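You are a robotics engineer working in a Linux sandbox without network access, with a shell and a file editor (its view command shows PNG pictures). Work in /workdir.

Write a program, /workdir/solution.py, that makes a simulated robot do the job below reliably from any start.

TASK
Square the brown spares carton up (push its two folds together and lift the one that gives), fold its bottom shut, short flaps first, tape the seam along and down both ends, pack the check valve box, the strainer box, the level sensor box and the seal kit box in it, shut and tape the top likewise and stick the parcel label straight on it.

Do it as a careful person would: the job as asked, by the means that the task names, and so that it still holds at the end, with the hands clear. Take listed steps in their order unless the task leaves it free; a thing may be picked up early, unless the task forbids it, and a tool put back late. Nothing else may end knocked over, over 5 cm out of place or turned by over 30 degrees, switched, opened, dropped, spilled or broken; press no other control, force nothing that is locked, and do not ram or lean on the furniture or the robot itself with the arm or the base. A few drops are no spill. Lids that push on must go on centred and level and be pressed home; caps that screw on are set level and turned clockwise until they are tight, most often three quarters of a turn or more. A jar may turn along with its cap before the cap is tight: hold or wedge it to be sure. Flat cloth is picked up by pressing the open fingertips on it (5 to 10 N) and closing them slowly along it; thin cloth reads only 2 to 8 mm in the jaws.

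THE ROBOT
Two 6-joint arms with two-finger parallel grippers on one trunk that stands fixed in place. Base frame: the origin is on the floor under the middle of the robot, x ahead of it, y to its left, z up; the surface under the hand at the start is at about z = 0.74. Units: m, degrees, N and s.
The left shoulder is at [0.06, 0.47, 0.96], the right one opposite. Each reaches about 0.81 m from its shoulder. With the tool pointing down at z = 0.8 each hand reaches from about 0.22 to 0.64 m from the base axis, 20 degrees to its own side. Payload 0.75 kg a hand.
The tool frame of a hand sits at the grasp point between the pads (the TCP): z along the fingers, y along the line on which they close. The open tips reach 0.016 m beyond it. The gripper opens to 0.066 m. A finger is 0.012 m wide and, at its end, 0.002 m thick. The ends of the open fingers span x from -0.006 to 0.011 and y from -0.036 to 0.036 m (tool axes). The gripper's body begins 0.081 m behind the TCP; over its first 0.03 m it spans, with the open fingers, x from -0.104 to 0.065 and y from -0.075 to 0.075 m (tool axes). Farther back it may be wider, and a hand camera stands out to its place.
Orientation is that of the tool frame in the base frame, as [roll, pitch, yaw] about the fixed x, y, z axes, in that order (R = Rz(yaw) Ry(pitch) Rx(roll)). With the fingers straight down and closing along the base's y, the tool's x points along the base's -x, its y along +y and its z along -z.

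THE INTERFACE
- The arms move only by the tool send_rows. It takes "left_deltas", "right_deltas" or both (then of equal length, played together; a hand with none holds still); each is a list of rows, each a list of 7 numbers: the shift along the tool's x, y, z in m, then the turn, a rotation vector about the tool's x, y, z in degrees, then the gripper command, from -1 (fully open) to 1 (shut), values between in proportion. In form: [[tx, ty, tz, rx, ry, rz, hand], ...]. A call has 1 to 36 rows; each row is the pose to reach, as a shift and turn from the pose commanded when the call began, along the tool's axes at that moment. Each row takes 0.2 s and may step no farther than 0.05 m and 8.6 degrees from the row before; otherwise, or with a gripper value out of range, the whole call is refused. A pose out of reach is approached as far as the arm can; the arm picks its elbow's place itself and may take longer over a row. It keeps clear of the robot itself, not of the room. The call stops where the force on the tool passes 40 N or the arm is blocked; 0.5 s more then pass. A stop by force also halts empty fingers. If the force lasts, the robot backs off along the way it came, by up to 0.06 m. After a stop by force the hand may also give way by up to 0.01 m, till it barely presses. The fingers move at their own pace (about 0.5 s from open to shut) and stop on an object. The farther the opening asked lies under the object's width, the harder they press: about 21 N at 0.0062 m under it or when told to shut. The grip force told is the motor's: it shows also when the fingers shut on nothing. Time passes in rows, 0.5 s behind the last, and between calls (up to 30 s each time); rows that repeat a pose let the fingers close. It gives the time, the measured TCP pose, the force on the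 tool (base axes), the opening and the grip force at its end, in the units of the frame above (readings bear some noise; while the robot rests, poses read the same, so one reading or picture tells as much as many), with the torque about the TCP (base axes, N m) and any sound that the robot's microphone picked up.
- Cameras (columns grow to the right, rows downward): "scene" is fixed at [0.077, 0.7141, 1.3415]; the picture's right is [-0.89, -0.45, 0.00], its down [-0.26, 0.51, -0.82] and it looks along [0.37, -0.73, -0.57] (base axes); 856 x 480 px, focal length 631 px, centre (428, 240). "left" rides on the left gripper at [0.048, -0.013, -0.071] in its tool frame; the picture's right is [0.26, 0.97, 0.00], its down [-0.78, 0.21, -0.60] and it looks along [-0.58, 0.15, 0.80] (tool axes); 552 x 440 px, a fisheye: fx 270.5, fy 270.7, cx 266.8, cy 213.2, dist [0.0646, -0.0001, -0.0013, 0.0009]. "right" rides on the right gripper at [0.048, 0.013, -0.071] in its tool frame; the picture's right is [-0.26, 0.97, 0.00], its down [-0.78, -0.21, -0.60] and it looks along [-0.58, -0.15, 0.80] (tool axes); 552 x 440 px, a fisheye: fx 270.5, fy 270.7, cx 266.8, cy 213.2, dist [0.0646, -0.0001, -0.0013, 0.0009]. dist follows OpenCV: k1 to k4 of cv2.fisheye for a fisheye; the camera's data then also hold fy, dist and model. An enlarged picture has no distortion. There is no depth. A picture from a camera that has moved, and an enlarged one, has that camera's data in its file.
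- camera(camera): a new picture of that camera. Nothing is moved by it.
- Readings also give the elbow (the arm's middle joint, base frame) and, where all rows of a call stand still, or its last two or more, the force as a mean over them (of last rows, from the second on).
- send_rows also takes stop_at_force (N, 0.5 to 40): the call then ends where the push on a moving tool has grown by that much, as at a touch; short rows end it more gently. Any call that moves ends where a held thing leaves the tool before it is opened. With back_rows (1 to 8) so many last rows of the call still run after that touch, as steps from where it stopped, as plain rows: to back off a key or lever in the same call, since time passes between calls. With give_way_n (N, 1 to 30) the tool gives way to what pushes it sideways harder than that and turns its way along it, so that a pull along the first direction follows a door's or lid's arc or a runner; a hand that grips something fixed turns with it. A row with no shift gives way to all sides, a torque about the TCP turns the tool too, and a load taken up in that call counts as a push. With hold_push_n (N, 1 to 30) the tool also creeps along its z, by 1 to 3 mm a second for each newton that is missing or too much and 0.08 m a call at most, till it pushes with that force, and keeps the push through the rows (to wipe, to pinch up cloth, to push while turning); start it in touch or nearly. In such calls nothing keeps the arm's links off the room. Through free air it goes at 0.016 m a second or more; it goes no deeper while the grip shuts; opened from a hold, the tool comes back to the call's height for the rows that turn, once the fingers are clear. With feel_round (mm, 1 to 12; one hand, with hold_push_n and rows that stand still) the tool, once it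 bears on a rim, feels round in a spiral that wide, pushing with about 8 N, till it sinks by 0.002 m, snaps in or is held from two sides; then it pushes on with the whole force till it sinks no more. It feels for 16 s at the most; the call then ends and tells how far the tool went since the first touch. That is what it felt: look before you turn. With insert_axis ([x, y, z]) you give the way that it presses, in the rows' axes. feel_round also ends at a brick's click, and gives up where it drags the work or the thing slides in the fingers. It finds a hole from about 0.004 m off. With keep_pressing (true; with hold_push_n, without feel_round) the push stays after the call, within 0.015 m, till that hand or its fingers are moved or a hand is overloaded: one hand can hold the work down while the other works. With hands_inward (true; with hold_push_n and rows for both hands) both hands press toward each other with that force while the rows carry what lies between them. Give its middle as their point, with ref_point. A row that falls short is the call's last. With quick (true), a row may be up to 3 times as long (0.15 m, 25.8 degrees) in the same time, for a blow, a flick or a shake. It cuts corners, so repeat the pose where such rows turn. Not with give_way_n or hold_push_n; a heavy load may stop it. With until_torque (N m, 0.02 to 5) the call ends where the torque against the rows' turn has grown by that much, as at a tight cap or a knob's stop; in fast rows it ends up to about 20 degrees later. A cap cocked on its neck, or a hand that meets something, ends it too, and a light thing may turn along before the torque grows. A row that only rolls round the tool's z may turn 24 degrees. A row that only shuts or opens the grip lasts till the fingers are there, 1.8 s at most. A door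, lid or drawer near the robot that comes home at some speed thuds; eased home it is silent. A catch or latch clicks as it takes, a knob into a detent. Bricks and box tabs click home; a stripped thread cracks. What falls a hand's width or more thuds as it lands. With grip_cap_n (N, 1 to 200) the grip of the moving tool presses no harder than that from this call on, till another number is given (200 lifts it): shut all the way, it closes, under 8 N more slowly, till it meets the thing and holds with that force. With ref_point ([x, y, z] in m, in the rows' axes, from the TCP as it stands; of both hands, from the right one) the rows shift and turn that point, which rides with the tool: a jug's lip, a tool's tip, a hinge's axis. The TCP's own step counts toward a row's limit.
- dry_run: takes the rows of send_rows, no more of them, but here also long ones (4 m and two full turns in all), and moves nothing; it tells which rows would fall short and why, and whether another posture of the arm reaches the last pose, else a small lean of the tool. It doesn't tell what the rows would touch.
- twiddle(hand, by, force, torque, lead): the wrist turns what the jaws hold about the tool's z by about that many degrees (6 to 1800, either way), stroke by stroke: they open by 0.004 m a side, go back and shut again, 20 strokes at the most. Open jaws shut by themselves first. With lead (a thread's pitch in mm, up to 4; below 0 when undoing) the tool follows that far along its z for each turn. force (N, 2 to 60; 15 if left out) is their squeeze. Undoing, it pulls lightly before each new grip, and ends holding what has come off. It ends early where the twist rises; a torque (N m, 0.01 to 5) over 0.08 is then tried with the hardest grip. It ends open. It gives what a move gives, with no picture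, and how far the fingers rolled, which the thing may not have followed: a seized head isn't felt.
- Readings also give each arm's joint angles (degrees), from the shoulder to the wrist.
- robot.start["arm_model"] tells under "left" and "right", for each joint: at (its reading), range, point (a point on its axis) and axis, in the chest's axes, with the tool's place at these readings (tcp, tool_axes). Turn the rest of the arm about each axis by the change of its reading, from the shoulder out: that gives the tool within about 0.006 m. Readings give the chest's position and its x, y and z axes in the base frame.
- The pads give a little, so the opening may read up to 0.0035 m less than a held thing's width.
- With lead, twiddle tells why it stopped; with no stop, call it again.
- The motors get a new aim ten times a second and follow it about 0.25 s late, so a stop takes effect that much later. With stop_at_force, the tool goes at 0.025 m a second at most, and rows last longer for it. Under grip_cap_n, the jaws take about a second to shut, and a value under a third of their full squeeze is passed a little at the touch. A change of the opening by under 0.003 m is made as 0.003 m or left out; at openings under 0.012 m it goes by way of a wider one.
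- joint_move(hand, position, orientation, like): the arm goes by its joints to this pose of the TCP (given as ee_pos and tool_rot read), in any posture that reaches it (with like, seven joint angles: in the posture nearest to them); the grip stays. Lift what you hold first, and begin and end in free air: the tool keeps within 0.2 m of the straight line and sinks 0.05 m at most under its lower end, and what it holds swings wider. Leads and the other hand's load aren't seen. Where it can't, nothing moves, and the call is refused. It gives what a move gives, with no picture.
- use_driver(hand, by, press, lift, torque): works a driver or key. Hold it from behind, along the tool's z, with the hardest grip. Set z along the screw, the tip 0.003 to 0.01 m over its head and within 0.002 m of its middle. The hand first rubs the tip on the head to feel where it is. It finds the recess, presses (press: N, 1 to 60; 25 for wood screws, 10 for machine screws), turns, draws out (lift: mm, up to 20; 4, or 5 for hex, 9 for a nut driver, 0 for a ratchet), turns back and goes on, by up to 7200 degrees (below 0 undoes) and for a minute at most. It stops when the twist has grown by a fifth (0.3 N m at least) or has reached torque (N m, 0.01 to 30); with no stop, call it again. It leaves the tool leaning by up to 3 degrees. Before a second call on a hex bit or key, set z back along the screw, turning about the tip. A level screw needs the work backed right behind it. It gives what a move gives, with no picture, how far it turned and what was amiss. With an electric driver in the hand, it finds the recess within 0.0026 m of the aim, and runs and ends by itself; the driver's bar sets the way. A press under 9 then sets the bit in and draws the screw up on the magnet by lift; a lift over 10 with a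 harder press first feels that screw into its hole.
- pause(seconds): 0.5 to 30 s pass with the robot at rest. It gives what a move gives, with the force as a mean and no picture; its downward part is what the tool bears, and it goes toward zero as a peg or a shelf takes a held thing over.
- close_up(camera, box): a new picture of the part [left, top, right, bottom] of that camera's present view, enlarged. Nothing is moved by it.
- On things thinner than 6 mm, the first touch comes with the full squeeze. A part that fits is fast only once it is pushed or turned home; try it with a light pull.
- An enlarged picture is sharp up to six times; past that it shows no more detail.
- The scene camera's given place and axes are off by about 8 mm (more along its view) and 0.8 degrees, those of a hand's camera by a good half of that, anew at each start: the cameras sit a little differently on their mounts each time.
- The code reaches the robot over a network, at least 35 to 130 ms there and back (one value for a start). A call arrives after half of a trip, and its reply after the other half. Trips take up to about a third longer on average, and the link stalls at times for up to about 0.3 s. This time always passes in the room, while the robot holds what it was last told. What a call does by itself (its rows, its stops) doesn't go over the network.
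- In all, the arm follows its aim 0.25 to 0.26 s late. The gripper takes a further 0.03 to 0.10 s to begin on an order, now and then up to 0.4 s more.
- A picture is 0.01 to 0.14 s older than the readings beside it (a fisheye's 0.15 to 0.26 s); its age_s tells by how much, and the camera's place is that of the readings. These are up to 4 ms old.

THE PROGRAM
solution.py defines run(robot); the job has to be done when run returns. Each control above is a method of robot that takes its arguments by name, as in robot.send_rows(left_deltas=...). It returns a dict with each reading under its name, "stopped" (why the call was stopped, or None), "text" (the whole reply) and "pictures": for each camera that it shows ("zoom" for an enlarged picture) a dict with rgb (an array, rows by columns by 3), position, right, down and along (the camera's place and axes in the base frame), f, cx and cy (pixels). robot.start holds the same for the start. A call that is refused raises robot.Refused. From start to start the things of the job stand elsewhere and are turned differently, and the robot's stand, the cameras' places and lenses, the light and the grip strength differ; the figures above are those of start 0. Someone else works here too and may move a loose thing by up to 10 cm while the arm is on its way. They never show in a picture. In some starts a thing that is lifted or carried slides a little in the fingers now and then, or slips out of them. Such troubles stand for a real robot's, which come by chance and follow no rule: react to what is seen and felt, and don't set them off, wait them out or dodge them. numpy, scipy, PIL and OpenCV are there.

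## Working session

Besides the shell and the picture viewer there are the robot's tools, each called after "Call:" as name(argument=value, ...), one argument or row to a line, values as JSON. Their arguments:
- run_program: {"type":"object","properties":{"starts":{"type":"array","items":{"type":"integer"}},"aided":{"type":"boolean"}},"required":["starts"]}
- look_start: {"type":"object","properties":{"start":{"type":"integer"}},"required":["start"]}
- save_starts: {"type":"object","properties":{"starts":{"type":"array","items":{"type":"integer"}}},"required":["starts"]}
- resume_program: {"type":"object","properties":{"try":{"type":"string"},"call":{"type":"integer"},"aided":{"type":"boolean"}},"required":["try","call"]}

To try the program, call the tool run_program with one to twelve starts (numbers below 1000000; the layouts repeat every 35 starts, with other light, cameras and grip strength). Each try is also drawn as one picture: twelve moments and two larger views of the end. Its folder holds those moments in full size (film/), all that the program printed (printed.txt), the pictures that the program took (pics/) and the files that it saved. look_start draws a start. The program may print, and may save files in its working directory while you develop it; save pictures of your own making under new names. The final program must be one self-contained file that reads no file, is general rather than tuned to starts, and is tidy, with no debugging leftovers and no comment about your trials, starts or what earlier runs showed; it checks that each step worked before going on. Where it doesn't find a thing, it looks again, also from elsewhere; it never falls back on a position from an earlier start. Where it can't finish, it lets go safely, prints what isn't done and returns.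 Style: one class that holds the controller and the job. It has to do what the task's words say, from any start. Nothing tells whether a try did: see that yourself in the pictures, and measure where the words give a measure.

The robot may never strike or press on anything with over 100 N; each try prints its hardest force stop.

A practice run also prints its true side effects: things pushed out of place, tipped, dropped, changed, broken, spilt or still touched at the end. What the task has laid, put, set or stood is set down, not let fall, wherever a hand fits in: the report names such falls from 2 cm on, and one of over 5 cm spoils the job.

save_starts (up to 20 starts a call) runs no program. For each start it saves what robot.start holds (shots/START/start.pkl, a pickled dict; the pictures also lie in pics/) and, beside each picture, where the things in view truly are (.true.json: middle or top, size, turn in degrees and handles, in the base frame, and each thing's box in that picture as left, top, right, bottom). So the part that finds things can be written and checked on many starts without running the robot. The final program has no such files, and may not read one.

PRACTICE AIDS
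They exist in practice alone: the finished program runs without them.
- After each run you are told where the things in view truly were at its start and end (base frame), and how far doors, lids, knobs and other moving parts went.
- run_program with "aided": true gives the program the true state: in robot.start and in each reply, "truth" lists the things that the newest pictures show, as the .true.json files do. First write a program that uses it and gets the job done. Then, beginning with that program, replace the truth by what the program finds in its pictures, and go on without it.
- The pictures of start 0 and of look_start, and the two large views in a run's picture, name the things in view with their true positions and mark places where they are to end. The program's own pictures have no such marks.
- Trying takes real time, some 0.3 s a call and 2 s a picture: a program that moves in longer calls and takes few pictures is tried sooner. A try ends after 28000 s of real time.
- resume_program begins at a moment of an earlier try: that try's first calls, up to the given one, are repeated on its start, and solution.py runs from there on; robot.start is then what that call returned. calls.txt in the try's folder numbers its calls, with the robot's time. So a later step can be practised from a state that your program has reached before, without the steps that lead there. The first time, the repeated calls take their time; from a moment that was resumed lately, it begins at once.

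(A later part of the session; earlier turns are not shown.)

```bash
cd /workdir; for s in 54 68; do echo "#### $s"; ./lg2 064_start$s | cut -c1-170 | head -150; done
```

```text
#### 54
 [10] carto sur 31/10/16 err -12,11,1,2
 [40] leafl sur 56/30/27
 [40] label sur 64/13/3 err 0,3,-1,-0
 [40] gun sur 63/30/24 err -2,-1,-1,-0
 [40] check sur 68/19/28 err -1,2,-1,-2
 [40] strai sur 55/55/19 err -2,-1,0,-1
 [40] level sur 59/16/20 err 3,-0,-2,-1
 [40] seal  sur 39/8/4 err 1,3,-0,1
== survey tries 1 call 40 t 99 wall 122
 places [(0.51, -0.13, 90), (0.41, -0.09, 93), (0.39, -0.03, 93)] edge 0.32
 [42] strai clo 62 mv 0,1,-1 err -2,-0,-0,-1
 [45] strai con 63 mv -0,-0,0 err -2,-1,-2,-1
 lag take_b 1
 lag releas 5
 [58] check clo 75 mv 1,-1,2 err -0,1,1,-0
 [60] check con 70 mv 0,1,-0 err 0,1,0,-0
 lag take_b 2
 lag releas 1
 [75] level clo 54 mv 1,-0,-0 err 4,-1,-2,-1
 [80] level con 50/50/33/5 mv 1,2,-1 err 6,1,-5,-2
 lag take_b 5
 lag releas 3
 [95] carto clo 81 mv 0,1,0 err -2,1,-2,-0
 [105] carto clo 83 mv -1,-4,0 err -2,-0,0,-1
 [129] carto ins 80 mv -3,6,1 err -2,1,3,-1 form [91] w91 B./0/0/0 T0/0/0/-0
== square tries 1 call 129 t 274 wall 303
 [132] carto clo 52/49/18/20/49/30/21/24/25/25/5/3/2/2/3/2 mv 1,-2,-0 err -2,-1,3,-1 form [90] w91 B0/0/0/0 T./0/0/.
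 [144] carto ins 62 mv 4,-1,0 err -1,-2,-1,-1 form [1, -1, -2, 0] w89 B0/0/0/0 T2/./0/-0
== stand tries 1 call 144 t 310 wall 343
 [148] carto clo 73 mv -0,2,0 err -1,-0,-1,-1 form [1, -1, -2, 1] w89 B0/0/0/0 T././0/-0
 [161] carto ins 69 mv -2,1,1 err -1,1,-2,-0 form [2, 1, -5, 82] w88 B0/0/89/87 T0/-0/-0/-0
== shortsb tries 1 call 161 t 373 wall 410
 [165] carto clo 62 mv -0,-4,0 err -1,-3,-0,0 form [2, 0, -1, 82] w88 B0/0/89/87 T././-0/-0
 lag fold_l 7
 lag fold_l 5
 lag fold_l 7
 lag fold_l 6
 [192] carto ins 64 mv 1,-1,-3 err -1,3,1,-1 form [2, 90, 89, 90] w87 B90/90/90/90 T-1/1/-0/.
 [194] gun clo 66 mv 1,1,0 err -2,-0,1,0
 [203] held -44,-16,-5 [ -0.9 -10.1  -0.7] roller mv 20,-5,-22 err c -1,-2,-3 h -3,-3,-3
 ~ 206 tape_sea45 1rip
 ~ 207 tape_sea46 1rip
 ~ 210 tape_sea48 1rip
 ~ 211 tape_sea49 3rip
 ~ 215 tape_sea55 4rip
 ~ 219 tape_sea58 1rip
 ~ 221 tape_sea60 1rip
 ~ 224 tape_sea63 1snap
 [226] held -55,-16,-5 [ 0.1  1.2 -0.2] roller mv 5,1,10 err c -3,-1,-3 h -3,-2,-3
 [238] carto ins 46/38/12/46/7/20/38/8 mv -5,-2,1 err -1,1,0,-1 form [2, 91, 91, 90] w88 B90/90/90/90 T-1/1/-0/.
 [238] tape 1.00
 [240] tape 1.00
 [242] tape 1.00
== tapeb tries 1 call 242 t 590 wall 649
 [244] gun ins 69 mv 15,-3,-1
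 [246] gun ins 69 mv -0,0,0 err -2,0,-2,-0
== aside tries 1 call 246 t 596 wall 656
 [250] carto clo 58 mv -1,-0,1 err -2,1,0,0 form [3, 92, 94, 90] w88 B90/90/90/90 T././-0/-0
 hold 227
 hold 227
 [264] carto ins 78 mv -5,1,1 err -11,-0,0,-0 form [94] w88 B90/90/90/90 T-0/1/-0/-0
== lay tries 1 call 264 t 639 wall 698
 [267] carto clo 44/39/43/7/45/5/8/21 mv 2,-1,-1 err -8,-1,1,-1 form [90] w88 B90/90/90/. T-0/1/-0/-0
 [280] carto ins 45/55 mv 2,-47,1 err -5,30,-3,-0 form [92] w88 B90/90/90/90 T1/1/-0/-0
 [283] carto clo 25/23/10/36/10/19/39/27 mv -78,-37,-29 err -84,-7,12,-29 form [91] w88 B90/90/90/. T1/1/-0/-0
 [285] carto clo 2/1/16/10/12/14/3/18 NO form [91] w88 B90/90/90/. T1/1/-0/-0
 [287] carto ins 45/45/47/26/5/50/17/16 mv 51,22,18 err -3,31,6,-1 form [90] w88 B90/90/90/. T1/1/-0/-0
 [289] carto clo 36/36/16/31/31/31/24/31 mv 19,5,1 err 16,36,15,-0 form [82] w88 B90/90/90/. T1/1/-0/-0
 [302] carto ins 50/5/49/19/18/59/12/18 mv -25,-116,-12 err -1,31,4,2 form [82] w88 B./90/90/90 T1/1/-0/-0
 [305] carto clo 22/23/22/7/25/22/14/23 NO form [82] w88 B./90/90/. T1/1/-0/-0
 [307] carto ins 61 mv -1,1,-2 err -2,32,9,0 form [84] w88 B90/90/90/. T1/1/-0/-0
 [320] carto ins 12/6/55/20/10 mv -24,-100,-16 err -3,0,-2,0 form [-1, 0, -2, 0] w88 B./90/90/90 T1/-0/-0/-0
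== upright tries 3 call 320 t 770 wall 823
 [324] carto clo 35/6/22/3/36/6/11/11 mv -1,-2,-0 err -4,-2,-1,0 form [-3, -1, 0, 1] w88 B90/90/./. T1/-0/-0/-0
 [334] carto ins 52/44/46/51/7/14/43/12/17/35/9/11 mv 7,10,1 err -3,0,1,0 form [-2, -37, -45, 2] w88 B90/90/90/90 T-40/-36/-0/-0
== splay tries 1 call 334 t 810 wall 863
 [337] carto ins 45/43/28/46/13/15/43/10/13/23/11/11 mv 3,-0,0 err 0,0,2,0 form [-2, -36, -43, 0] w88 B90/90/90/. T-40/-36/-0/-0
 [339] check clo 75 mv 2,-0,-0 err 0,4,1,-0
 [343] check con 72 mv -0,-0,-0 err -0,4,-0,-0
 lag take_b 5
 TROUBLE 349 the left hand cannot work at [ 0.512 -0.049  0.788] ['pack_box2058', 'pack1685', 'approach975']
 lag releas 2
 [363] carto ins 52/44/32/52/6/19/44/14/15/29/11/10 mv -3,-0,-0 err -2,-0,1,0 form [-2, -37, -45, 2] w88 B90/90/90/. T-40/-36/-0/-0
 [371] check is_ 71 mv -2,0,1 err -0,4,1,0
 [371] strai is_ 63 mv -1,0,0 err -3,2,1,-0
 [371] level is_ 57 mv 0,1,1 err 4,-3,-1,1
 [371] seal  is_ 34 mv -0,-0,-0 err 1,3,0,0
 [374] check ins 70 mv 1,-3,-0 err 1,2,0,0
 [376] carto ins 45/43/29/45/9/10/38/10/11/23/15/6 mv 2,2,0 err 0,2,1,0 form [-2, -36, -44, 1] w88 B90/90/90/. T-40/-36/-0/-0
 [378] check clo 73 mv -0,2,-0 err 1,3,1,-0
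 [381] check con 72 mv -1,0,-0 err -0,4,0,-1
 lag take_b 2
 TROUBLE 384 the left hand cannot work at [ 0.51  -0.049  0.787] ['pack_box2058', 'pack1685', 'approach975']
 lag releas 1
 [396] carto ins 51/43/34/51/7/11/43/12/12/27/9/10 mv -2,-3,-0 err -2,-1,1,-0 form [-2, -37, -47, 2] w88 B90/90/90/. T-40/-36/-0/-0
 [404] check is_ 71 mv -2,-1,1 err -0,3,1,1
 [404] strai is_ 61 mv 0,-0,-0 err -3,1,1,-0
 [404] level is_ 57 mv 0,-0,-0 err 5,-3,-1,1
 [404] seal  is_ 36 mv -0,-1,0 err 1,2,1,0
 [407] check ins 72 mv 1,-2,-1 err 1,1,1,-0
 [409] carto ins 47/44/29/47/12/17/41/11/15/23/15/7 mv 2,1,0 err -0,1,2,0 form [-2, -36, -43, 1] w88 B90/90/90/. T-40/-36/-0/-0
 [411] check clo 75 mv 0,2,-0 err 1,3,1,-0
 [413] check con 72 mv -0,1,-0 err 0,3,-0,-1
 lag take_b 1
 TROUBLE 416 the left hand cannot work at [ 0.511 -0.049  0.787] ['pack_box2058', 'pack1685', 'approach975']
 lag releas 3
 [427] carto ins 53/43/33/53/6/19/43/14/15/29/9/10 mv -2,-1,-0 err -2,-0,1,0 form [-2, -37, -45, 2] w88 B90/90/90/. T-40/-36/-0/-0
 [435] check is_ 72 mv -1,-1,1 err -1,4,1,0
 [435] strai is_ 61 mv -0,0,0 err -3,1,1,-0
 [435] level is_ 55 mv 0,-0,1 err 5,-4,-1,1
 [435] seal  is_ 34 mv -0,1,-1 err 1,3,1,-0
 [438] check ins 71 mv 1,-2,-1 err 0,1,1,-0
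 [440] carto ins 47/42/29/46/14/17/9/39/15/26/16/9 mv 2,2,0 err 0,1,1,0 form [-2, -36, -43, 1] w88 B90/90/90/. T-40/-36/-0/-0
 [442] check clo 74 mv 1,2,-0 err 1,3,1,-1
 [447] check con 72 mv -1,0,-0 err -0,3,-0,-1
 lag take_b 1
 TROUBLE 452 the left hand cannot work at [ 0.51  -0.049  0.787] ['pack_box2058', 'pack1685', 'approach975']
 lag releas 4
 [463] carto ins 52/43/31/51/5/19/43/15/13/29/11/10 mv -3,-2,-0 err -3,-0,0,0 form [-2, -37, -45, 1] w88 B90/90/90/. T-40/-36/-0/-0
 [471] check is_ 72 mv -2,-0,0 err -0,4,1,-0
 [471] strai is_ 64 mv -0,-0,-0 err -3,1,0,-0
 [471] level is_ 58 mv 0,0,-1 err 5,-3,-1,0
 [471] seal  is_ 35 mv 0,0,0 err 1,3,-1,0
 [474] check ins 70 mv 1,-3,0 err 0,2,1,-0
 [476] carto ins 47/44/29/48/10/15/42/9/14/28/13/6 mv 3,1,0 err 0,1,1,0 form [-2, -36, -43, 1] w88 B90/90/90/. T-40/-36/-0/-0
 [478] check clo 75 mv 1,2,-1 err 1,4,1,-1
 [480] check con 72 mv -0,0,-0 err 1,4,-0,-1
 lag take_b 1
 TROUBLE 484 the left hand cannot work at [ 0.51  -0.049  0.787] ['pack_box2058', 'pack1685', 'approach975']
 lag releas 1
 [496] carto ins 52/44/34/52/7/5/43/8/15/44/10/11 mv -3,-2,-1 err -2,-1,1,-0 form [-2, -37, -46, 1] w88 B90/90/90/. T-40/-36/-0/-0
 [504] check is_ 70 mv -0,-0,1 err -0,5,0,0
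 [504] strai is_ 63 mv 1,0,-0 err -3,1,1,-0
 [504] level is_ 57 mv -0,-0,0 err 5,-3,-1,1
 [504] seal  is_ 33 mv -0,-1,-0 err 1,2,0,-0
 [507] check ins 72 mv 1,-3,-0 err 0,2,0,-0
 [509] carto ins 47/44/28/46/10/17/45/9/11/24/12/10 mv 2,2,1 err -1,1,1,0 form [-2, -36, -43, 1] w88 B90/90/90/. T-40/-36/-0/-0
 [511] check clo 74 mv 0,2,-0 err 1,4,1,-0
 [516] check con 72 mv -0,1,-0 err 0,4,-0,-1
 lag take_b 1
 TROUBLE 520 the left hand cannot work at [ 0.51  -0.05   0.787] ['pack_box2058', 'pack1685', 'approach975']
 lag releas 2
 [531] carto ins 57 mv -1,-1,-0 err -2,-0,1,-0 form [-2, -37, -45, 1] w88 B90/90/90/. T-40/-36/-0/-0
 [539] check is_ 71 mv 0,-1,0 err -1,4,1,-0
 [539] strai is_ 65 mv -1,0,-0 err -3,1,0,-0
 [539] level is_ 58 mv -0,-0,-0 err 5,-3,-1,1
 [539] seal  is_ 35 mv 0,1,0 err 1,3,0,0
FAILED pack RuntimeError('gave up') []
== failed tries 6 call 539 t 1156 wall 1202
#### 68
 [10] carto sur 25/5/6 err 29,9,3,-3
 [40] leafl sur 59/24/40 err -1,-2,-1,0
 [40] label sur 69/68/22 err 3,2,-0,-0
 [40] gun sur 65/23/67 err -0,-2,-1,0
 [40] check sur 69/24/17 err -0,-2,0,1
 [40] strai sur 66/66/15 err 2,1,-1,-2
 [40] level sur 66/17/13 err -1,3,-0,-2
 [40] seal  sur 34/9/4 err 4,1,0,1
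== survey tries 1 call 40 t 98 wall 124
 places [(0.4, -0.14, 81), (0.32, -0.09, 100), (0.36, -0.05, 100)] edge 0.22
 [42] check clo 75 mv 1,0,-1 err 1,-2,0,-0
 [44] check con 72 mv -1,0,0 err -0,-2,-1,-0
 lag take_b 1
 lag releas 5
 [55] level clo 63 mv 0,-0,2 err -1,2,-2,-0
 [59] level con 44/44/10/16 mv -3,-0,0 err -4,2,-1,0
 lag take_b 6
 lag releas 1
 [72] seal  clo 35 mv -3,-1,-1 err 2,-0,-0,0
 [81] seal  ins 43 mv -1,-2,-2 err 2,-1,0,-0
 [83] seal  clo 51 mv 0,1,0 err 2,-0,-0,0
 [92] seal  ins 2/39/6/3 mv -6,52,5 err 1,-2,-1,-0
 [94] seal  clo 41 mv -2,1,1 err -0,-2,-1,1
 [100] seal  ins 50 mv 2,2,-1 err 2,-3,-1,0
 [102] seal  clo 49 mv 0,1,-0 err 2,-2,-2,0
 [105] seal  con 40 mv -1,-0,0 err 1,-2,-1,1
 lag take_b 1
 lag releas 1
 [117] carto clo 80 mv 0,-0,0 err -2,2,-0,0
 [126] carto clo 85 mv -1,-8,-1 err -0,2,-1,0
 [150] carto ins 87 mv -16,3,0 err -2,3,4,0 form [93] w92 B0/0/0/0 T0/0/-0/-0
== square tries 1 call 150 t 334 wall 380
 [153] carto clo 33/32/14/4/29/20/18/12/26/34/6/4/0/5/0/3 mv -15,-120,-1 err -17,-117,0,-1 form [63] w92 B0/0/0/0 T./0/-0/.
 [155] carto clo 48/47/20/17/26/24/41/47/11/29/14/12/0/18/1/2 mv -9,-17,2 err -20,-83,1,0 form [71] w89 B0/0/0/0 T./0/-0/.
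 [167] carto ins 20/6/38/13/27/14/6/5 mv 32,23,18 err -14,4,1,1 form [1, 1, -8, -2] w79 B0/-8/0/0 T./-0/0/0
== stand tries 1 call 167 t 373 wall 434
 [171] carto clo 67 mv 12,-2,-0 err -1,2,-1,0 form [9, 1, -9, 0] w79 B0/-8/0/0 T././0/0
 STOP 177 fold_sho16 stopped in row 2 (left hand): the force on the tool passed its limit at 47 N (the readings are from after the 
 STOP 178 fold_sho16 stopped in row 3 (left hand): the force on the tool passed its limit at 42 N (the readings are from after the 
 TROUBLE 178 stopped in row 3 (left hand): the force on the tool passed its limit a ['fold_sho1485', 'settle887', 'follow2186']
 [191] carto ins 10/3/66/9/10 mv -1,-49,41 err 1,4,2,-1 form [12, 1, -9, 0] w77 B-1/-8/1/1 T-0/./-0/0
 TROUBLE 192 the right hand cannot work at [ 0.484 -0.033  0.876] ['fold_sho1480', 'line_up992', 'close_in1190']
 [198] carto ins 66 mv -1,-1,1 err 0,3,-1,-1 form [13, -2, -11, 0] w77 B-1/-8/1/1 T-0/1/-0/.
 TROUBLE 199 the right hand cannot work at [ 0.485 -0.031  0.874] ['fold_sho1480', 'line_up992', 'close_in1190']
 [205] carto ins 65 mv -0,-0,0 err 0,3,-0,-1 form [13, -2, -11, 0] w77 B-1/-8/1/1 T-0/1/-0/.
 TROUBLE 206 the right hand cannot work at [ 0.485 -0.031  0.874] ['fold_sho1480', 'line_up992', 'close_in1190']
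 [212] carto ins 66 mv -0,1,0 err 0,4,0,-1 form [13, -2, -11, 1] w77 B-1/-8/1/1 T-0/1/-0/.
 TROUBLE 213 the right hand cannot work at [ 0.485 -0.032  0.875] ['fold_sho1480', 'line_up992', 'close_in1190']
 [219] carto ins 65 mv 0,0,-0 err 0,4,-1,-1 form [13, -2, -12, 1] w77 B-1/-8/1/1 T-0/1/-0/.
 TROUBLE 220 the right hand cannot work at [ 0.485 -0.032  0.874] ['fold_sho1480', 'line_up992', 'close_in1190']
 [226] carto ins 68 mv 0,0,0 err 1,4,-0,-1 form [13, -1, -11, 1] w77 B-1/-8/1/1 T-0/1/-0/.
FAILED shortsb RuntimeError('gave up') []
== failed tries 6 call 226 t 483 wall 545
```

```bash
cd /workdir; cat pm; ls runs/064_start54/pics | sed -n 1,200p | tr '\n' ' '; ./pm 064_start54 4 0.6 264 267 278 280 283 289 302 307
```

```text
#!/usr/bin/env python3
# pm RUN cols scale n...  montage of the program's pictures by call number -> tmp/m.png
import sys,glob,os,cv2,numpy as np
def files(run):
    C=[int(l.split()[0]) for l in open(f'/workdir/runs/{run}/calls.txt') if l.split()[-1] in('camera','close_up') and l.split()[0].isdigit()]
    P=sorted((f for f in glob.glob(f'/workdir/runs/{run}/pics/*.png') if not os.path.basename(f).startswith('000')),key=lambda f:int(os.path.basename(f).split('_')[0]))
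    return dict(zip(C[-len(P):],P))
if __name__=='__main__':
    run,cols,scale=sys.argv[1],int(sys.argv[2]),float(sys.argv[3]); F=files(run); ims=[]
    for a in sys.argv[4:]:
        if '_' in a: F=files(a); continue
        a=str(min(F,key=lambda n:abs(n-int(a)-.1))); im=cv2.imread(F[int(a)]); w=int(640*scale); h=int(w*.62); k=min(w/im.shape[1],h/im.shape[0]) if im.shape[1]>700 else w/im.shape[1]
        im=cv2.resize(im,None,fx=k,fy=k,interpolation=cv2.INTER_AREA); im=np.uint8(255*(im/255)**.75); cv2.putText(im,a,(3,16),0,.55,(0,255,255),2); ims.append(im)
    H=max(i.shape[0] for i in ims); W=max(i.shape[1] for i in ims); ims=[cv2.copyMakeBorder(i,0,H-i.shape[0],0,W-i.shape[1],0) for i in ims]; ims+=[ims[0]*0]*(-len(ims)%cols)
    cv2.imwrite('/workdir/tmp/m.png',np.vstack([np.hstack(ims[i:i+cols]) for i in range(0,len(ims),cols)]))
000_left.json 000_left.png 000_right.json 000_right.png 000_scene.json 000_scene.png 003_left.json 003_left.png 005_left.json 005_left.png 009_right.json 009_right.png 011_right.json 011_right.png 016_left.json 016_left.png 018_left.json 018_left.png 021_left.json 021_left.png 024_left.json 024_left.png 026_left.json 026_left.png 029_left.json 029_left.png 035_right.json 035_right.png 037_right.json 037_right.png 040_right.json 040_right.png 044_right.json 044_right.png 047_right.json 047_right.png 049_right.json 049_right.png 056_left.json 056_left.png 059_left.json 059_left.png 075_left.json 075_left.png 077_left.json 077_left.png 095_left.json 095_left.png 101_left.json 101_left.png 118_left.json 118_left.png 119_right.json 119_right.png 129_left.json 129_left.png 130_right.json 130_right.png 138_zoom.json 138_zoom.png 140_zoom.json 140_zoom.png 143_zoom.json 143_zoom.png 149_zoom.json 149_zoom.png 153_zoom.json 153_zoom.png 156_left.json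 156_left.png 158_right.json 158_right.png 162_left.json 162_left.png 167_zoom.json 167_zoom.png 173_left.json 173_left.png 175_right.json 175_right.png 179_left.json 179_left.png 180_right.json 180_right.png 192_left.json 192_left.png 194_right.json 194_right.png 198_left.json 198_left.png 199_right.json 199_right.png 228_right.json 228_right.png 231_right.json 231_right.png 240_right.json 240_right.png 266_right.json 266_right.png 277_left.json 277_left.png 279_right.json 279_right.png 281_left.json 281_left.png 283_right.json 283_right.png 285_right.json 285_right.png 287_right.json 287_right.png 291_left.json 291_left.png 292_right.json 292_right.png 303_left.json 303_left.png 307_right.json 307_right.png 310_left.json 310_left.png 316_zoom.json 316_zoom.png 322_left.json 322_left.png 324_right.json 324_right.png 327_left.json 327_left.png 329_left.json 329_left.png 331_left.json 331_left.png 333_left.json 333_left.png 340_zoom.json 340_zoom.png 345_left.json 345_left.png 347_right.json 347_right.png 350_left.json 350_left.png 352_left.json 352_left.png 359_zoom.json 359_zoom.png 364_left.json 364_left.png 366_right.json 366_right.png 369_left.json 369_left.png 370_right.json 370_right.png 379_left.json 379_left.png 381_right.json 381_right.png 384_left.json 384_left.png 386_left.json 386_left.png 390_left.json 390_left.png 409_left.json 409_left.png 411_right.json 411_right.png 413_left.json 413_left.png 415_left.json 415_left.png 417_right.json 417_right.png 419_right.json 419_right.png 423_left.json 423_left.png 425_left.json 425_left.png 427_left.json 427_left.png 430_left.json 430_left.png 443_left.json 443_left.png 445_right.json 445_right.png 447_left.json 447_left.png 450_left.json 450_left.png 452_right.json 452_right.png 454_right.json 454_right.png 457_left.json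 457_left.png 
```

```bash
cd /workdir; for s in 67 40; do echo "#### $s"; ./lg2 064_start$s | cut -c1-170 | awk '/TROUBLE/{t++} t<4' | tail -75; done
```

```text
#### 67
 [10] carto sur 69/7/8 err 7,10,2,-0
 [39] leafl sur 54/14/21
 [39] label sur 63/18/13 err 6,-1,-1,0
 [39] gun sur 66/26/26 err 0,4,0,1
 [39] check sur 74/19/15 err 4,2,-1,1
 [39] strai sur 63/63/27 err -3,-3,-0,0
 [39] level sur 54/17/19 err -4,1,-1,-3
 [39] seal  sur 39/7/10 err 4,-6,0,1
== survey tries 1 call 39 t 86 wall 130
 places [(0.49, -0.22, 78), (0.34, -0.15, 93), (0.36, -0.05, 100)] edge 0.26
 [41] seal  clo 36 mv -1,2,-1 err 3,-4,-1,1
 [44] seal  con 21/20/4/5 mv 0,-1,-1 err 3,-5,-1,-0
 lag take_b 1
 lag releas 2
 [55] strai clo 64 mv 2,1,-0 err -5,-3,-0,0
 [57] strai con 59 mv -1,-1,-0 err -4,-3,-1,0
 lag take_b 1
 lag releas 1
 [69] level clo 53/53/14/3 mv 0,0,3 err -3,1,0,0
 [72] level con 50/50/9/3 mv 0,1,-1 err -3,2,-4,-0
 lag take_b 2
 lag releas 3
 [83] check clo 74 mv 1,0,-1 err 5,2,2,0
 [88] check con 75 mv -0,1,0 err 5,3,1,0
 lag take_b 1
 lag releas 3
 [102] carto clo 70 mv -2,-2,-0 err -2,3,1,-0
 TROUBLE 105 the left hand cannot reach [ 0.479 -0.123  0.76 ] ['open_tub2010', 'slide_fl1319', 'both996']
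 [113] carto ins 88 mv 2,3,0 err 0,6,1,0
 places [(0.49, -0.22, 78), (0.34, -0.15, 93), (0.36, -0.05, 100)] edge 0.26
 [117] carto clo 72 mv 0,-3,-0 err 0,3,1,-0
 TROUBLE 120 the left hand cannot reach [ 0.48  -0.121  0.76 ] ['open_tub2010', 'slide_fl1319', 'both996']
 [128] carto ins 89 mv 0,3,0 err 1,6,0,0
 places [(0.49, -0.22, 78), (0.34, -0.15, 93), (0.36, -0.05, 100)] edge 0.26
 [132] carto clo 66 mv -3,-3,-0 err -2,3,1,-0
 TROUBLE 136 the left hand cannot reach [ 0.479 -0.124  0.76 ] ['open_tub2010', 'slide_fl1319', 'both996']
 [144] carto ins 90 mv 3,3,0 err 1,6,1,0
 places [(0.49, -0.22, 78), (0.34, -0.15, 93), (0.36, -0.05, 100)] edge 0.26
 [148] carto clo 72 mv -2,-2,-1 err -1,4,1,-0
#### 40
 [220] held -45,-15,-5 [ 0.5  0.5 -1.5] roller mv -2,4,2 err c -6,2,-2 h -10,3,-3
 [229] carto ins 41/35/41/12/9/13/36/9 mv -5,-4,1 err 3,2,0,-1 form [2, 92, 91, 90] w87 B90/90/90/90 T0/0/-0/.
 [229] tape 1.00
 [231] tape 1.00
 [233] tape 1.00
== tapeb tries 1 call 233 t 565 wall 687
 [235] gun ins 73 mv -0,-1,-0 err -5,3,-1,-0
 [237] gun ins 73 mv 0,1,0 err -4,3,-0,-0
== aside tries 1 call 237 t 571 wall 693
 [241] carto clo 42/30/12/45/19/38/11/12 mv -2,-3,0 err 1,-1,-0,-1 form [2, 92, 94, 90] w87 B90/90/90/90 T././-0/-0
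 hold 228
 hold 229
 [257] carto ins 87 mv -8,4,-0 err -6,4,1,-0 form [93] w87 B90/90/90/90 T0/0/-0/-0
== lay tries 1 call 257 t 620 wall 747
 [260] carto clo 58 mv 3,1,-0 err -4,5,1,-0 form [90] w87 B90/90/90/. T0/0/-0/-0
 [273] carto ins 54 mv -0,-0,0 err 1,3,-1,-1 form [-3, 1, -3, 0] w87 B90/90/90/90 T0/0/-0/-0
== upright tries 1 call 273 t 654 wall 780
 [277] carto clo 37/13/23/21/5/22/8/14 mv 0,-1,0 err 1,3,-0,-1 form [-2, 0, 0, 3] w87 B90/90/./. T0/0/-0/-0
 [287] carto ins 55 mv 2,3,1 err 1,2,-1,-0 form [-2, -45, -45, 1] w88 B90/./90/90 T-40/-41/-0/-0
== splay tries 1 call 287 t 694 wall 824
 [290] carto ins 55 mv 1,-0,-0 err 2,2,2,-1 form [-3, -42, -44, 2] w88 B90/90/90/. T-40/-41/-0/-0
 [292] check clo 76 mv -2,-0,0 err -4,-0,1,0
 [297] check con 67 mv 1,-1,-0 err -3,-1,-0,-0
 lag take_b 1
 lag releas 0
 [311] carto ins 55 mv 2,1,0 err 4,3,2,-1 form [-3, -42, -44, 3] w88 B90/90/90/. T-40/-41/-0/-0
 [313] strai clo 63 mv 1,-1,-1 err -3,1,-3,-0
 [317] strai con 58 mv -0,-1,0 err -3,2,-6,-0
 lag take_b 1
 lag releas 2
 [330] carto ins 54 mv -1,-1,-0 err 3,2,2,-1 form [-3, -42, -43, 3] w88 B90/90/90/. T-40/-41/-0/-0
 [332] level clo 61 mv -2,-1,0 err 2,-1,-4,-0
 [335] level con 63 mv -0,-0,0 err 2,-1,-5,-0
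 lag take_b 2
 lag releas 9
 [352] seal  clo 61 mv -1,1,0 err -3,1,-1,-0
 [355] seal  con 47 mv 0,0,-0 err -3,1,-2,-1
 lag take_b 2
 lag releas 3
 [365] carto ins 57 mv -1,3,0 err 2,3,3,-1 form [-3, -42, -43, 3] w88 B90/90/90/. T-40/-41/-0/-0
 [367] seal  clo 16/17/3/4 NO
 [369] seal  ins 46 mv 2,1,0 err -2,3,-2,-0
 [373] seal  con 7/7/2/4 NO
 TROUBLE 373 the seal kit is no longer where it was ['pack_box2058', 'pack1676', 'take_box1585']
 [379] carto ins 68 mv -1,-2,-0 err 1,1,1,-1 form [-2, -46, -43, 1] w88 B90/90/90/90 T-40/-41/-0/-0
 [379] in check True
 [379] in strai True
 [379] in level True
 [387] seal  is_ 23/23/5/3 mv 1,-2,0 err -2,1,-0,-0
 [390] seal  ins 46 mv -1,3,-0 err -2,4,-3,-0
 [392] carto ins 57 mv 1,1,0 err 2,3,2,-1 form [-3, -43, -43, 1] w88 B90/90/90/. T-40/-41/-0/-0
 [394] seal  clo 11/16/2/3 NO
 [396] seal  ins 47 mv 1,-1,-0 err -1,3,-2,-0
 [401] seal  con 14/6/2/3 NO
 lag take_b 2
 lag releas 4
 [415] carto ins 67 mv -0,-2,-0 err 1,1,1,-1 form [-2, -46, -44, 0] w88 B90/90/90/90 T-40/-41/-0/-0
 [415] in check True
 [415] in strai True
 [415] in level True
 [415] in seal  True
== pack tries 2 call 415 t 937 wall 1073
 [419] carto clo 62 mv -0,2,-0 err 1,3,2,-1 form [-2, -46, -44, 0] w88 B././90/90 T-40/-41/-0/-0
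 [431] carto ins 77 mv 7,-1,0 err 1,1,0,-0 form [-2, -47, -42, 82] w87 B90/90/90/90 T-40/-41/77/83
== shortst tries 1 call 431 t 998 wall 1141
 [435] carto clo 63 mv -0,2,-2 err 1,3,-1,-2 form [-2, -40, -40, 82] w87 B././90/90 T-40/-41/77/83
 lag fold_l 6
 lag fold_l 16
 lag fold_l 29
 TROUBLE 445 the long flaps jam on the short ones ['shut_and2039', 'fold_lon1511']
 [456] carto ins 2/1/2/41/8/10/26/8/6/22/7/3 mv 99,25,10 err 1,4,-2,0 form [-1, -40, -15, 87] w89 B./90/90/90 T-9/-8/76/83
 [458] gun ins 71 mv -1,-1,-0 err -6,2,-1,-1
 TROUBLE 458 the left hand cannot work at [0.241 0.209 0.799] ['shut_and2037', 'fold_sho1480', 'line_up992']
 [464] carto ins 54 mv -1,-7,-0 err -0,-3,-1,0 form [-1, -40, -8, 80] w89 B./90/90/90 T-9/-8/76/83
 [466] gun ins 73 mv 0,1,0 err -5,3,-1,-1
```

View /workdir/tmp/m.png

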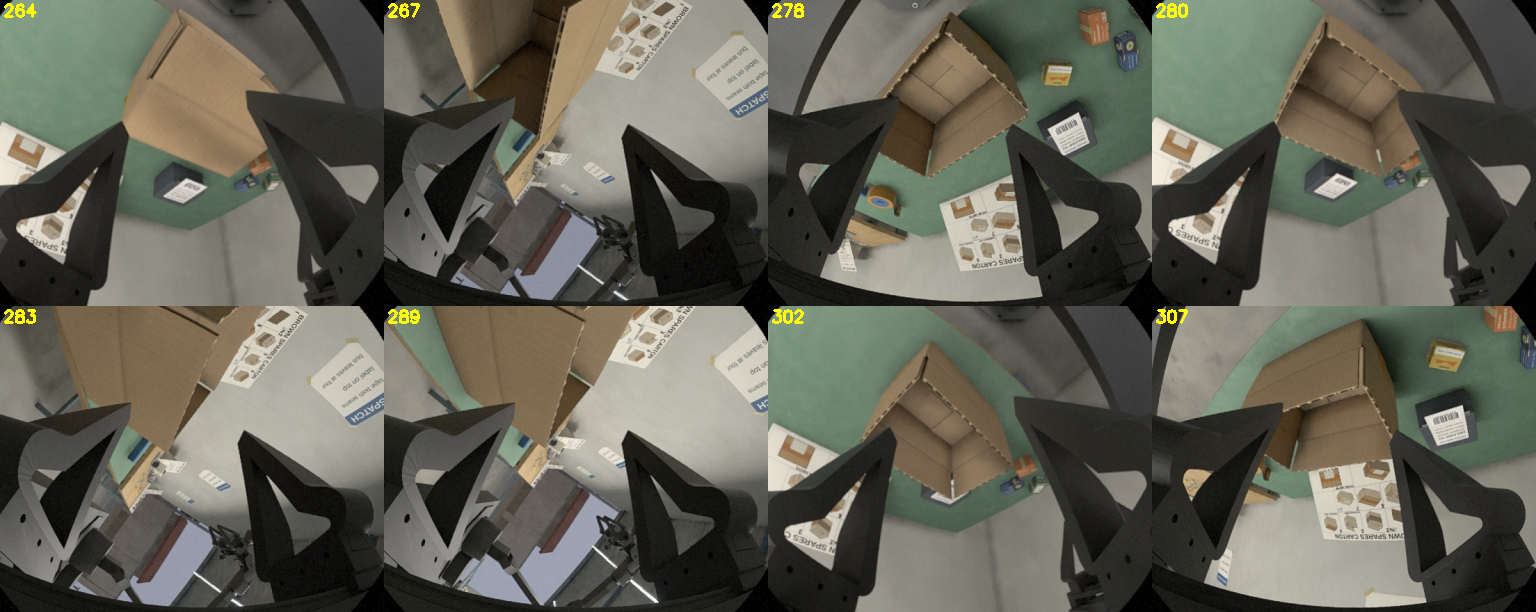

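```bash
cd /workdir; cat src/10_vision.py
```

```text
# ----------------------------------------------------------------- pictures

# The span of each colour's tints, taken against those of the table: (lowest, highest).
PALETTE = {
    "table": ((-0.03, -0.05, -0.2), (0.08, 0.04, 0.12)),
    "card": ((0.42, 0.08, -0.25), (0.49, 0.17, 0.2)),
    "tape": ((0.55, 0.45, -0.25), (0.68, 0.68, 0.12)),
    "blue": ((-0.3, -0.64, -0.25), (-0.1, -0.48, 0.08)),
    "handle": ((-0.3, -0.64, -0.25), (-0.1, -0.48, 0.08)),
    "white": ((0.22, -0.22, 0.14), (0.28, -0.12, 0.4)),
    "dark": ((0.13, -0.3, -0.55), (0.27, -0.12, 0.03)),
    "steel": ((0.19, -0.24, -0.15), (0.28, -0.11, 0.25)),
    "green": ((-0.03, -0.04, -0.3), (0.08, 0.08, 0.08)),
    "navy": ((0.02, -0.5, -0.35), (0.14, -0.33, 0.1)),
    "cream": ((0.32, 0.08, 0.1), (0.38, 0.18, 0.26)),
    "orange": ((0.58, 0.12, -0.26), (0.78, 0.34, 0.15)),
    "yellow": ((0.33, 0.4, -0.26), (0.42, 0.58, 0.18)),
}
SPANS = np.float32(list(PALETTE.values()))
COLOUR = {name: number for number, name in enumerate(PALETTE)}

# The outline of a fingertip as the hand's camera sees it, from the face of its pad.
FINGER = np.array([(14.8, 12.8, -12), (9.1, 0.4, 16), (-0.8, 0.3, 16), (-12.8, 3.4, -20)]) / 1000


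def camera_pose(picture):
    axes = np.column_stack([picture["right"], picture["down"], picture["along"]])
    return pose(picture["position"], Rotation.from_matrix(axes).as_matrix())


def project(view, points):
    local = carry(inv(view["pose"]), points)
    out = np.hypot(local[..., 0], local[..., 1]) + 1e-12
    angle = np.arctan2(out, local[..., 2])
    scale = angle * np.polyval(view["bend"], angle ** 2) / out
    return local[..., :2] * scale[..., None] * view["focal"] + view["centre"]


def rays(view, pixels):
    flat = (np.asarray(pixels, float) - view["centre"]) / view["focal"]
    angle = out = np.linalg.norm(flat, axis=-1, keepdims=True) + 1e-12
    for _ in range(8):
        angle = out / np.polyval(view["bend"], angle ** 2)
    return np.concatenate([flat * np.sin(angle) / out, np.cos(angle)], -1) @ view["pose"][:3, :3].T


def tints_of(rgb):
    """Red over green, green over blue and brightness of each pixel, all as logarithms."""
    logs = np.log(cv2.GaussianBlur(rgb.astype(np.float32), (0, 0), 0.8) + 6)
    return logs @ np.float32([[1, 0, 0.1], [-1, 1, 0.1], [0, -1, 0.1]])


def tints_at(view, pixels):
    """The tints at rows of pixels; not a number where the picture does not show the room."""
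    return cv2.remap(view["shown"], pixels.astype(np.float32), None, cv2.INTER_LINEAR, borderValue=(np.nan,) * 3)


def likeness(tints, colours):
    span = SPANS[colours]
    off = tints - np.clip(tints, span[..., 0, :], span[..., 1, :])
    return np.exp(-(off ** 2).sum(-1) / 0.01)


def colours_along(parts, eye, directions):
    """The colour of the first part that each ray meets."""
    frames, halves = np.array([part[0] for part in parts]), np.array([part[1] for part in parts])[:, None]
    eyes = np.einsum("mij,mi->mj", frames[:, :3, :3], eye - frames[:, :3, 3])[:, None]
    steps = directions @ frames[:, :3, :3] + 1e-12
    first, last = (-halves - eyes) / steps, (halves - eyes) / steps
    near, far = np.minimum(first, last).max(2), np.maximum(first, last).min(2)
    near[(near > far) | (far < 0)] = np.inf
    return np.array([COLOUR[part[2]] for part in parts])[near.argmin(0)] * np.isfinite(near.min(0))


def between(half, spacing):
    count = round(2 * half / spacing)
    return (np.arange(count) + 0.5) / max(count, 1) * 2 - 1


def rims(parts, spacing):
    """Points on the parts' edges, as the part's number, the place in it (-1 to 1) and the edge's direction."""
    found = [(number, *np.roll((along, a, b), axis), *frame[:3, axis])
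             for number, (frame, half, _) in enumerate(parts) for axis in range(3)
             for along in between(half[axis], spacing) for a in (-1, 1) for b in (-1, 1)]
    found = np.array(found)
    return found[:, 0].astype(int), found[:, 1:4], found[:, 4:]


def points_of(parts, numbers, places):
    frames, halves = np.array([part[0] for part in parts])[numbers], np.array([part[1] for part in parts])[numbers]
    return np.einsum("nij,nj->ni", frames[:, :3, :3], places * halves) + frames[:, :3, 3]


def skin(parts, spacing):
    """Points on the parts' outer faces, with their normals and colours."""
    found = [(number, *np.roll((side, a, b), axis), *frame[:3, axis] * side)
             for number, (frame, half, _) in enumerate(parts) for axis in range(3) for side in (-1, 1)
             for a in between(half[axis - 2], spacing) for b in between(half[axis - 1], spacing)]
    found = np.array(found)
    numbers, normals = found[:, 0].astype(int), found[:, 4:]
    points = points_of(parts, numbers, found[:, 1:4])
    outer = distances([(inv(frame), half) for frame, half, _ in parts], points + 1e-4 * normals).min(0) > 0
    outer, colours = np.flatnonzero(outer & (normals[:, 2] > -0.9)), np.array([COLOUR[part[2]] for part in parts])[numbers]
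    cells = np.round(np.column_stack([points / spacing, normals, colours]))
    outer = outer[np.unique(cells[outer], axis=0, return_index=True)[1]]
    return points[outer], normals[outer], colours[outer]


def crossings(view, points, directions):
    """Where edge points lie in a picture, and the picture's direction across each edge."""
    spots = project(view, points)
    return spots, unit(project(view, points + 0.001 * directions) - spots + 1e-9)[:, ::-1] * (1, -1)


def edges_near(view, spots, across, sides, reach):
    """Looks across each spot for a step between two colours.

    Gives the steps' pixels, which spots were in sight, and at which of them a step was found.
    """
    offsets = np.arange(-reach - 3, reach + 3.1, 0.5)
    line = tints_at(view, spots[:, None] + across[:, None] * offsets[:, None])
    slope = np.linalg.norm(gaussian_filter1d(line, 1.5, axis=1, order=1), axis=2)[:, 6:-6]
    before, after = line[:, :-12], line[:, 12:]
    gate = 1
    for own, other, colour, beyond in ((before, after, *sides.T[..., None]), (after, before, *sides.T[::-1, :, None])):
        gate = gate * np.where(colour > 0, likeness(own, colour), 1 - 0.9 * likeness(own, beyond))
    score = np.nan_to_num(slope * gate) * np.exp(-0.5 * (offsets[6:-6] / reach) ** 2)
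    rows, best = np.arange(len(spots)), np.clip(score.argmax(1), 1, score.shape[1] - 2)
    low, peak, high = (np.nan_to_num(slope[rows, best + step]) for step in (-1, 0, 1))
    offset = offsets[6 + best] + np.clip(0.25 * (high - low) / np.maximum(2 * peak - low - high, 1e-6), -0.7, 0.7)
    return spots + across * offset[:, None], np.isfinite(slope[:, 2 * reach]), score[rows, best] > 0.012


def match_edges(parts, view, reach):
    """Pairs the edges that parts should show with steps in a picture.

    Gives the paired points (part numbers and places), their pixels, the directions across, and how many
    points should have been plain to see.
    """
    eye = view["pose"][:3, 3]
    numbers, places, directions = rims(parts, max(0.004, 0.025 * np.linalg.norm(parts[0][0][:3, 3] - eye)))
    spots, across = crossings(view, points_of(parts, numbers, places), directions)
    seen = np.array([colours_along(parts, eye, rays(view, spots + across * off)) for off in (-3.5, -0.1, 0.1, 3.5)])
    shown = (seen[0] == seen[1]) & (seen[2] == seen[3]) & (seen[0] != seen[3])
    shown[shown.argmax()] = True
    sides = seen[::3, shown]
    pixels, sighted, found = edges_near(view, spots[shown], across[shown], sides.T, reach)
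    found &= sighted
    plain = sighted & (np.abs(SPANS[sides[0]] - SPANS[sides[1]]).max((1, 2)) > 0.12)
    return numbers[shown][found], places[shown][found], pixels[found], across[shown][found], (plain | found).sum()


def edge_misses(parts, view, match):
    numbers, places, pixels, across, _ = match
    return ((project(view, points_of(parts, numbers, places)) - pixels) * across).sum(1)


def finger_outline(opening, side):
    return (FINGER + (0, opening / 2, 0)) * (1, side, 1)


def match_fingers(view, reach):
    """Pairs the fingertips' edges with steps in a picture: points in the tool frame, pixels, directions across."""
    points, directions = [], []
    for side in (-1, 1):
        corners = finger_outline(view["opening"], side)[::side]
        for a, b, count in zip(corners, corners[1:], (6, 3, 6)):
            points += list(np.linspace(a, b, count + 2)[1:-1])
            directions += [unit(b - a)] * count
    points, own = np.array(points), {**view, "pose": view["mount"], "shown": view["tints"]}
    spots, across = crossings(own, points, np.array(directions))
    pixels, _, found = edges_near(own, spots, across, np.tile((0, COLOUR["dark"]), (len(points), 1)), reach)
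    return points[found], pixels[found], across[found]


def placed(frame, parts):
    return [(frame @ own, half, colour) for own, half, colour in parts]


def cover(faces, frame, views, shifts=((0, 0, 0),)):
    """How well the pictures show each of a thing's colours on its faces (0 to 1), for each shift of its frame."""
    points, normals, colours = faces
    points, normals = carry(frame, points) + np.asarray(shifts)[:, None], normals @ frame[:3, :3].T
    groups, gain, sighted, most = colours[:, None] == np.unique(colours), 0, 0, 1e-6
    for view in views:
        facing = np.maximum((unit(view["pose"][:3, 3] - points) * normals).sum(2), 0)
        like = likeness(tints_at(view, project(view, points)), colours)
        gain, sighted = gain + np.nan_to_num(like * facing) @ groups, sighted + (np.isfinite(like) * facing) @ groups
        most = np.maximum(most, facing @ groups)
    shares = np.maximum((gain + 0.05 * most) / (sighted + 0.15 * most), 0.02)
    return np.exp(np.average(np.log(shares), 1, most ** 0.4))


def search(parts, height, views, area, yaws, step):
    """The likeliest places (x, y, yaw) of a thing; area holds the points of the table to try."""
    tops = area + UP * (TABLE + height + max(frame[2, 3] + half[2] for frame, half, _ in parts))
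    area = area[np.any([likeness(tints_at(view, project(view, tops[None]))[0], 0) < 0.5 for view in views], 0)]
    if not len(area):
        return []
    faces = skin(parts, step * 1.3)
    scores = np.array([cover(faces, on_table(0, 0, yaw, height), views, area) for yaw in yaws])
    found = []
    for _ in range(3):
        turned, at = np.unravel_index(scores.argmax(), scores.shape)
        found.append((*area[at, :2], yaws[turned]))
        scores[np.ix_(np.abs(wrap(yaws - yaws[turned])) < 40, np.linalg.norm(area - area[at], axis=1) < 3 * step)] = 0
    return found


def grid(low, high, step):
    return np.array([(x, y, 0) for x in np.arange(low[0], high[0], step) for y in np.arange(low[1], high[1], step)])


def solve(misses, change, scale):
    """Makes the misses (pixels) small, heeding those far beyond the scale little, with as small a change as will do.

    Gives the change, the misses that remain and how uncertain each part of the change still is.
    """
    miss, prior = misses(change), 6 * np.eye(len(change))
    slope = np.column_stack([misses(change + 1e-3 * step) - miss for step in np.eye(len(change))]) / 1e-3
    for wider in (4, 2, 1, 1):
        weighted = slope.T / (1 + (miss / (scale * wider)) ** 2)
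        change = change - np.linalg.solve(weighted @ slope + prior, weighted @ miss + prior @ change)
        miss = misses(change)
    return change, miss, np.sqrt(np.diag(np.linalg.inv(weighted @ slope + prior) @ prior))


def fit(shape, values, leeway, views, reaches=(12, 6, 3)):
    """Adjusts the values of shape(*values) till its edges lie on those in the pictures.

    Gives the values, the share of the edges in sight that were met, and how uncertain each value still is.
    """
    first, leeway = np.asarray(values, float), np.asarray(leeway, float)
    change = np.zeros(len(first))

    def misses(change):
        parts = shape(*first + change * leeway)
        return np.concatenate([edge_misses(parts, view, match) for view, match in zip(views, matches)])

    for reach in reaches:
        matches = [match_edges(shape(*first + change * leeway), view, reach) for view in views]
        change, miss, doubt = solve(misses, change, max(1, reach / 5))
    return first + change * leeway, (np.abs(miss) < 2).sum() / (sum(match[-1] for match in matches) + 5), doubt * leeway


# ------------------------------------------------- what the things look like

def part(colour, low, high, frame=pose()):
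    """A coloured block between two corners that are given in mm."""
    low, high = np.asarray(low) / 1000, np.asarray(high) / 1000
    return frame @ pose((low + high) / 2), (high - low) / 2, colour


def built(form):
    return form[0](*form[1:])


def flat_shape():
    return [part("card", (-108, -123.5, 0.5), (108, 123.5, 3)), part("card", (-258, -123.5, 9.5), (-42, 123.5, 12.5)),
            part("card", (-42, -119, 6), (108, 119, 8)), part("card", (-258, -119, 4), (-108, 119, 6.5)),
            part("card", (-42, -48, 1), (111, 48, 7)), part("card", (-261, -48, 6), (-42, 48, 12.5))]


def tube_shape(angle, foot=HALF_TUBE):
    """The carton lying on its front wall, with its ends raised by an angle. foot is short if the far end is shut."""
    wall = partial(part, "card", (-108, -1000 * foot, 0), (108, 123.5, 3))
    end = partial(part, "card", (-1.5, 4 - 1000 * foot, 0), (1.5, 119, 150))
    return [wall(), wall(pose((-WIDE * cos(angle), 0, WIDE * sin(angle)))),
            *(end(pose((x, 0, 0.0015), ry(angle - 90))) for x in (-0.1115, 0.1115)),
            *[part("card", (-108, -1000 * foot, 3), (108, 3 - 1000 * foot, 150))] * int(foot < 0.1)]


def lying(side, angle=88):
    """The form of the carton that lies with this side toward the robot."""
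    return tube_shape, angle, HALF_TUBE if side == "bottom" else SHUT["top"] - WALL / 2


def standing_shape(shut, shear, near, far, short):
    """The carton on end, with the long and short flaps at its upper end folded in by these angles."""
    parts = []
    for s, angle in ((1, near), (-1, far)):
        side = pose((s * 0.075 * sin(shear), s * 0.075 * cos(shear), shut - 0.002))
        end = pose((s * 0.1115, 0, shut - 0.005), rz(-shear))
        parts += [part("card", (-111, -1.5, 3 - 1000 * shut), (111, 1.5, 0), side),
                  part("card", (-108, -1.5, 0), (108, 1.5, 75), side @ pose(matrix=rx(s * angle))),
                  part("card", (-1.5, -75, 6 - 1000 * shut), (1.5, 75, 0), end),
                  part("card", (-1.5, -71, 0), (1.5, 71, 73), end @ pose(matrix=ry(-s * short)))]
    return parts


def standing(side, near=0, far=0, short=0):
    """The form of the carton that stands with this side up."""
    return standing_shape, SHUT[side], 0, near, far, short


def box_shape(name, toppled=False):
    half = np.array(BOXES[name]) * 500
    x, y, z = half
    body, *prints = {"check valve": ["green", ("white", -24, -14.5, 20, 14.5), ("cream", 25, -y, 31, y)],
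                     "strainer": ["orange"],
                     "level sensor": ["navy", ("dark", -x, -y, -5, y)],
                     "seal kit": ["yellow", ("white", -26, -20.5, 26, -7), ("orange", -17, 2, 17, 9)]}[name]
    frame = pose((0, 0, y / 1000), rx(90)) if toppled else pose((0, 0, z / 1000))
    return [part(body, -half, half, frame)] + [
        part(colour, (a, b, z), (c, d, z + 0.2), frame) for colour, a, b, c, d in prints]


def disc(colour, radius, low, high, frame):
    return [part(colour, (-radius, -radius * 0.2, low), (radius, radius * 0.2, high), frame @ pose(matrix=rz(angle)))
            for angle in np.arange(0, 180, 22.5)]


def gun_shape(up=1):
    hub = pose((0.037, 0.0095 * up, 0))
    return [part("handle", (-153, -9.5, -16), (-34, 9.5, 16), pose((0, -0.017 * up, 0))),
            *disc("tape", 52.5, -24, 24, hub), *disc("blue", 37, 24, 24.5, hub)]


def upturned_gun_shape():
    """On this side a plate covers most of the roll."""
    nose = pose((0.072, -0.024, 0), rz(41))
    plate = [part("steel", (0, 0, 23), (length, width, 26), nose) for length, width in ((110, 10), (86, 23), (60, 40))]
    return placed(pose(UP * -0.002, ry(-4)), [*gun_shape(-1), part("steel", (-37, -23, 23), (72, 38, 26)), *plate])


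def label_shape():
    return [part("white", (-57, -38, 0), (57, 38, 0.2))]


def feeder_shape():
    """In the frame of the label on it."""
    return label_shape() + [part("dark", (-84, -59, -75), (22, 59, -2.5))]


def leaflet_shape():
    """Its lower part, and the bare table round its foot, which tells it from the wall."""
    board = pose(matrix=ry(-63))
    return [part("white", (0, -210, -1), (90, 210, 0), board), part("table", (-50, -260, -1), (0, 260, 0)),
            part("table", (0, 210, -1), (90, 260, 0), board), part("table", (0, -260, -1), (90, -210, 0), board)]


# For each thing: its shape, the height of its frame over the table and the step of a search for it.
MODELS = {"carton": (flat_shape, 0, 0.025), "leaflet": (leaflet_shape, 0, 0.025),
          "label": (feeder_shape, LABEL_HEIGHT, 0.018), "gun": (gun_shape, GUN_HEIGHT, 0.014),
          **{name: (partial(box_shape, name), 0, 0.009) for name in BOXES}}
LEAST_MATCH = {**dict.fromkeys(MODELS, 0.33), "gun": 0.38, "strainer": 0.22, "seal kit": 0.2}
FORM_LEEWAY = {tube_shape: (12, 0.0001), standing_shape: (0.0001, 3, 6, 6, 5)}

# The room that things take, where that is not the block round their shape.
BULK = {"gun": [(pose(), (-0.016, -0.063, -0.029), (0.154, 0.063, 0.029)),
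                (pose(), (-0.154, -0.028, -0.017), (-0.016, 0.028, 0.017))],
        "label": [(pose(), (-0.084, -0.059, -0.075), (0.022, 0.059, 0)), (pose(), (0, -0.038, -0.05), (0.057, 0.038, 0.002))],
        "leaflet": [(pose(matrix=ry(-63)), (0, -0.215, -0.05), (0.3, 0.215, 0.002))]}
```

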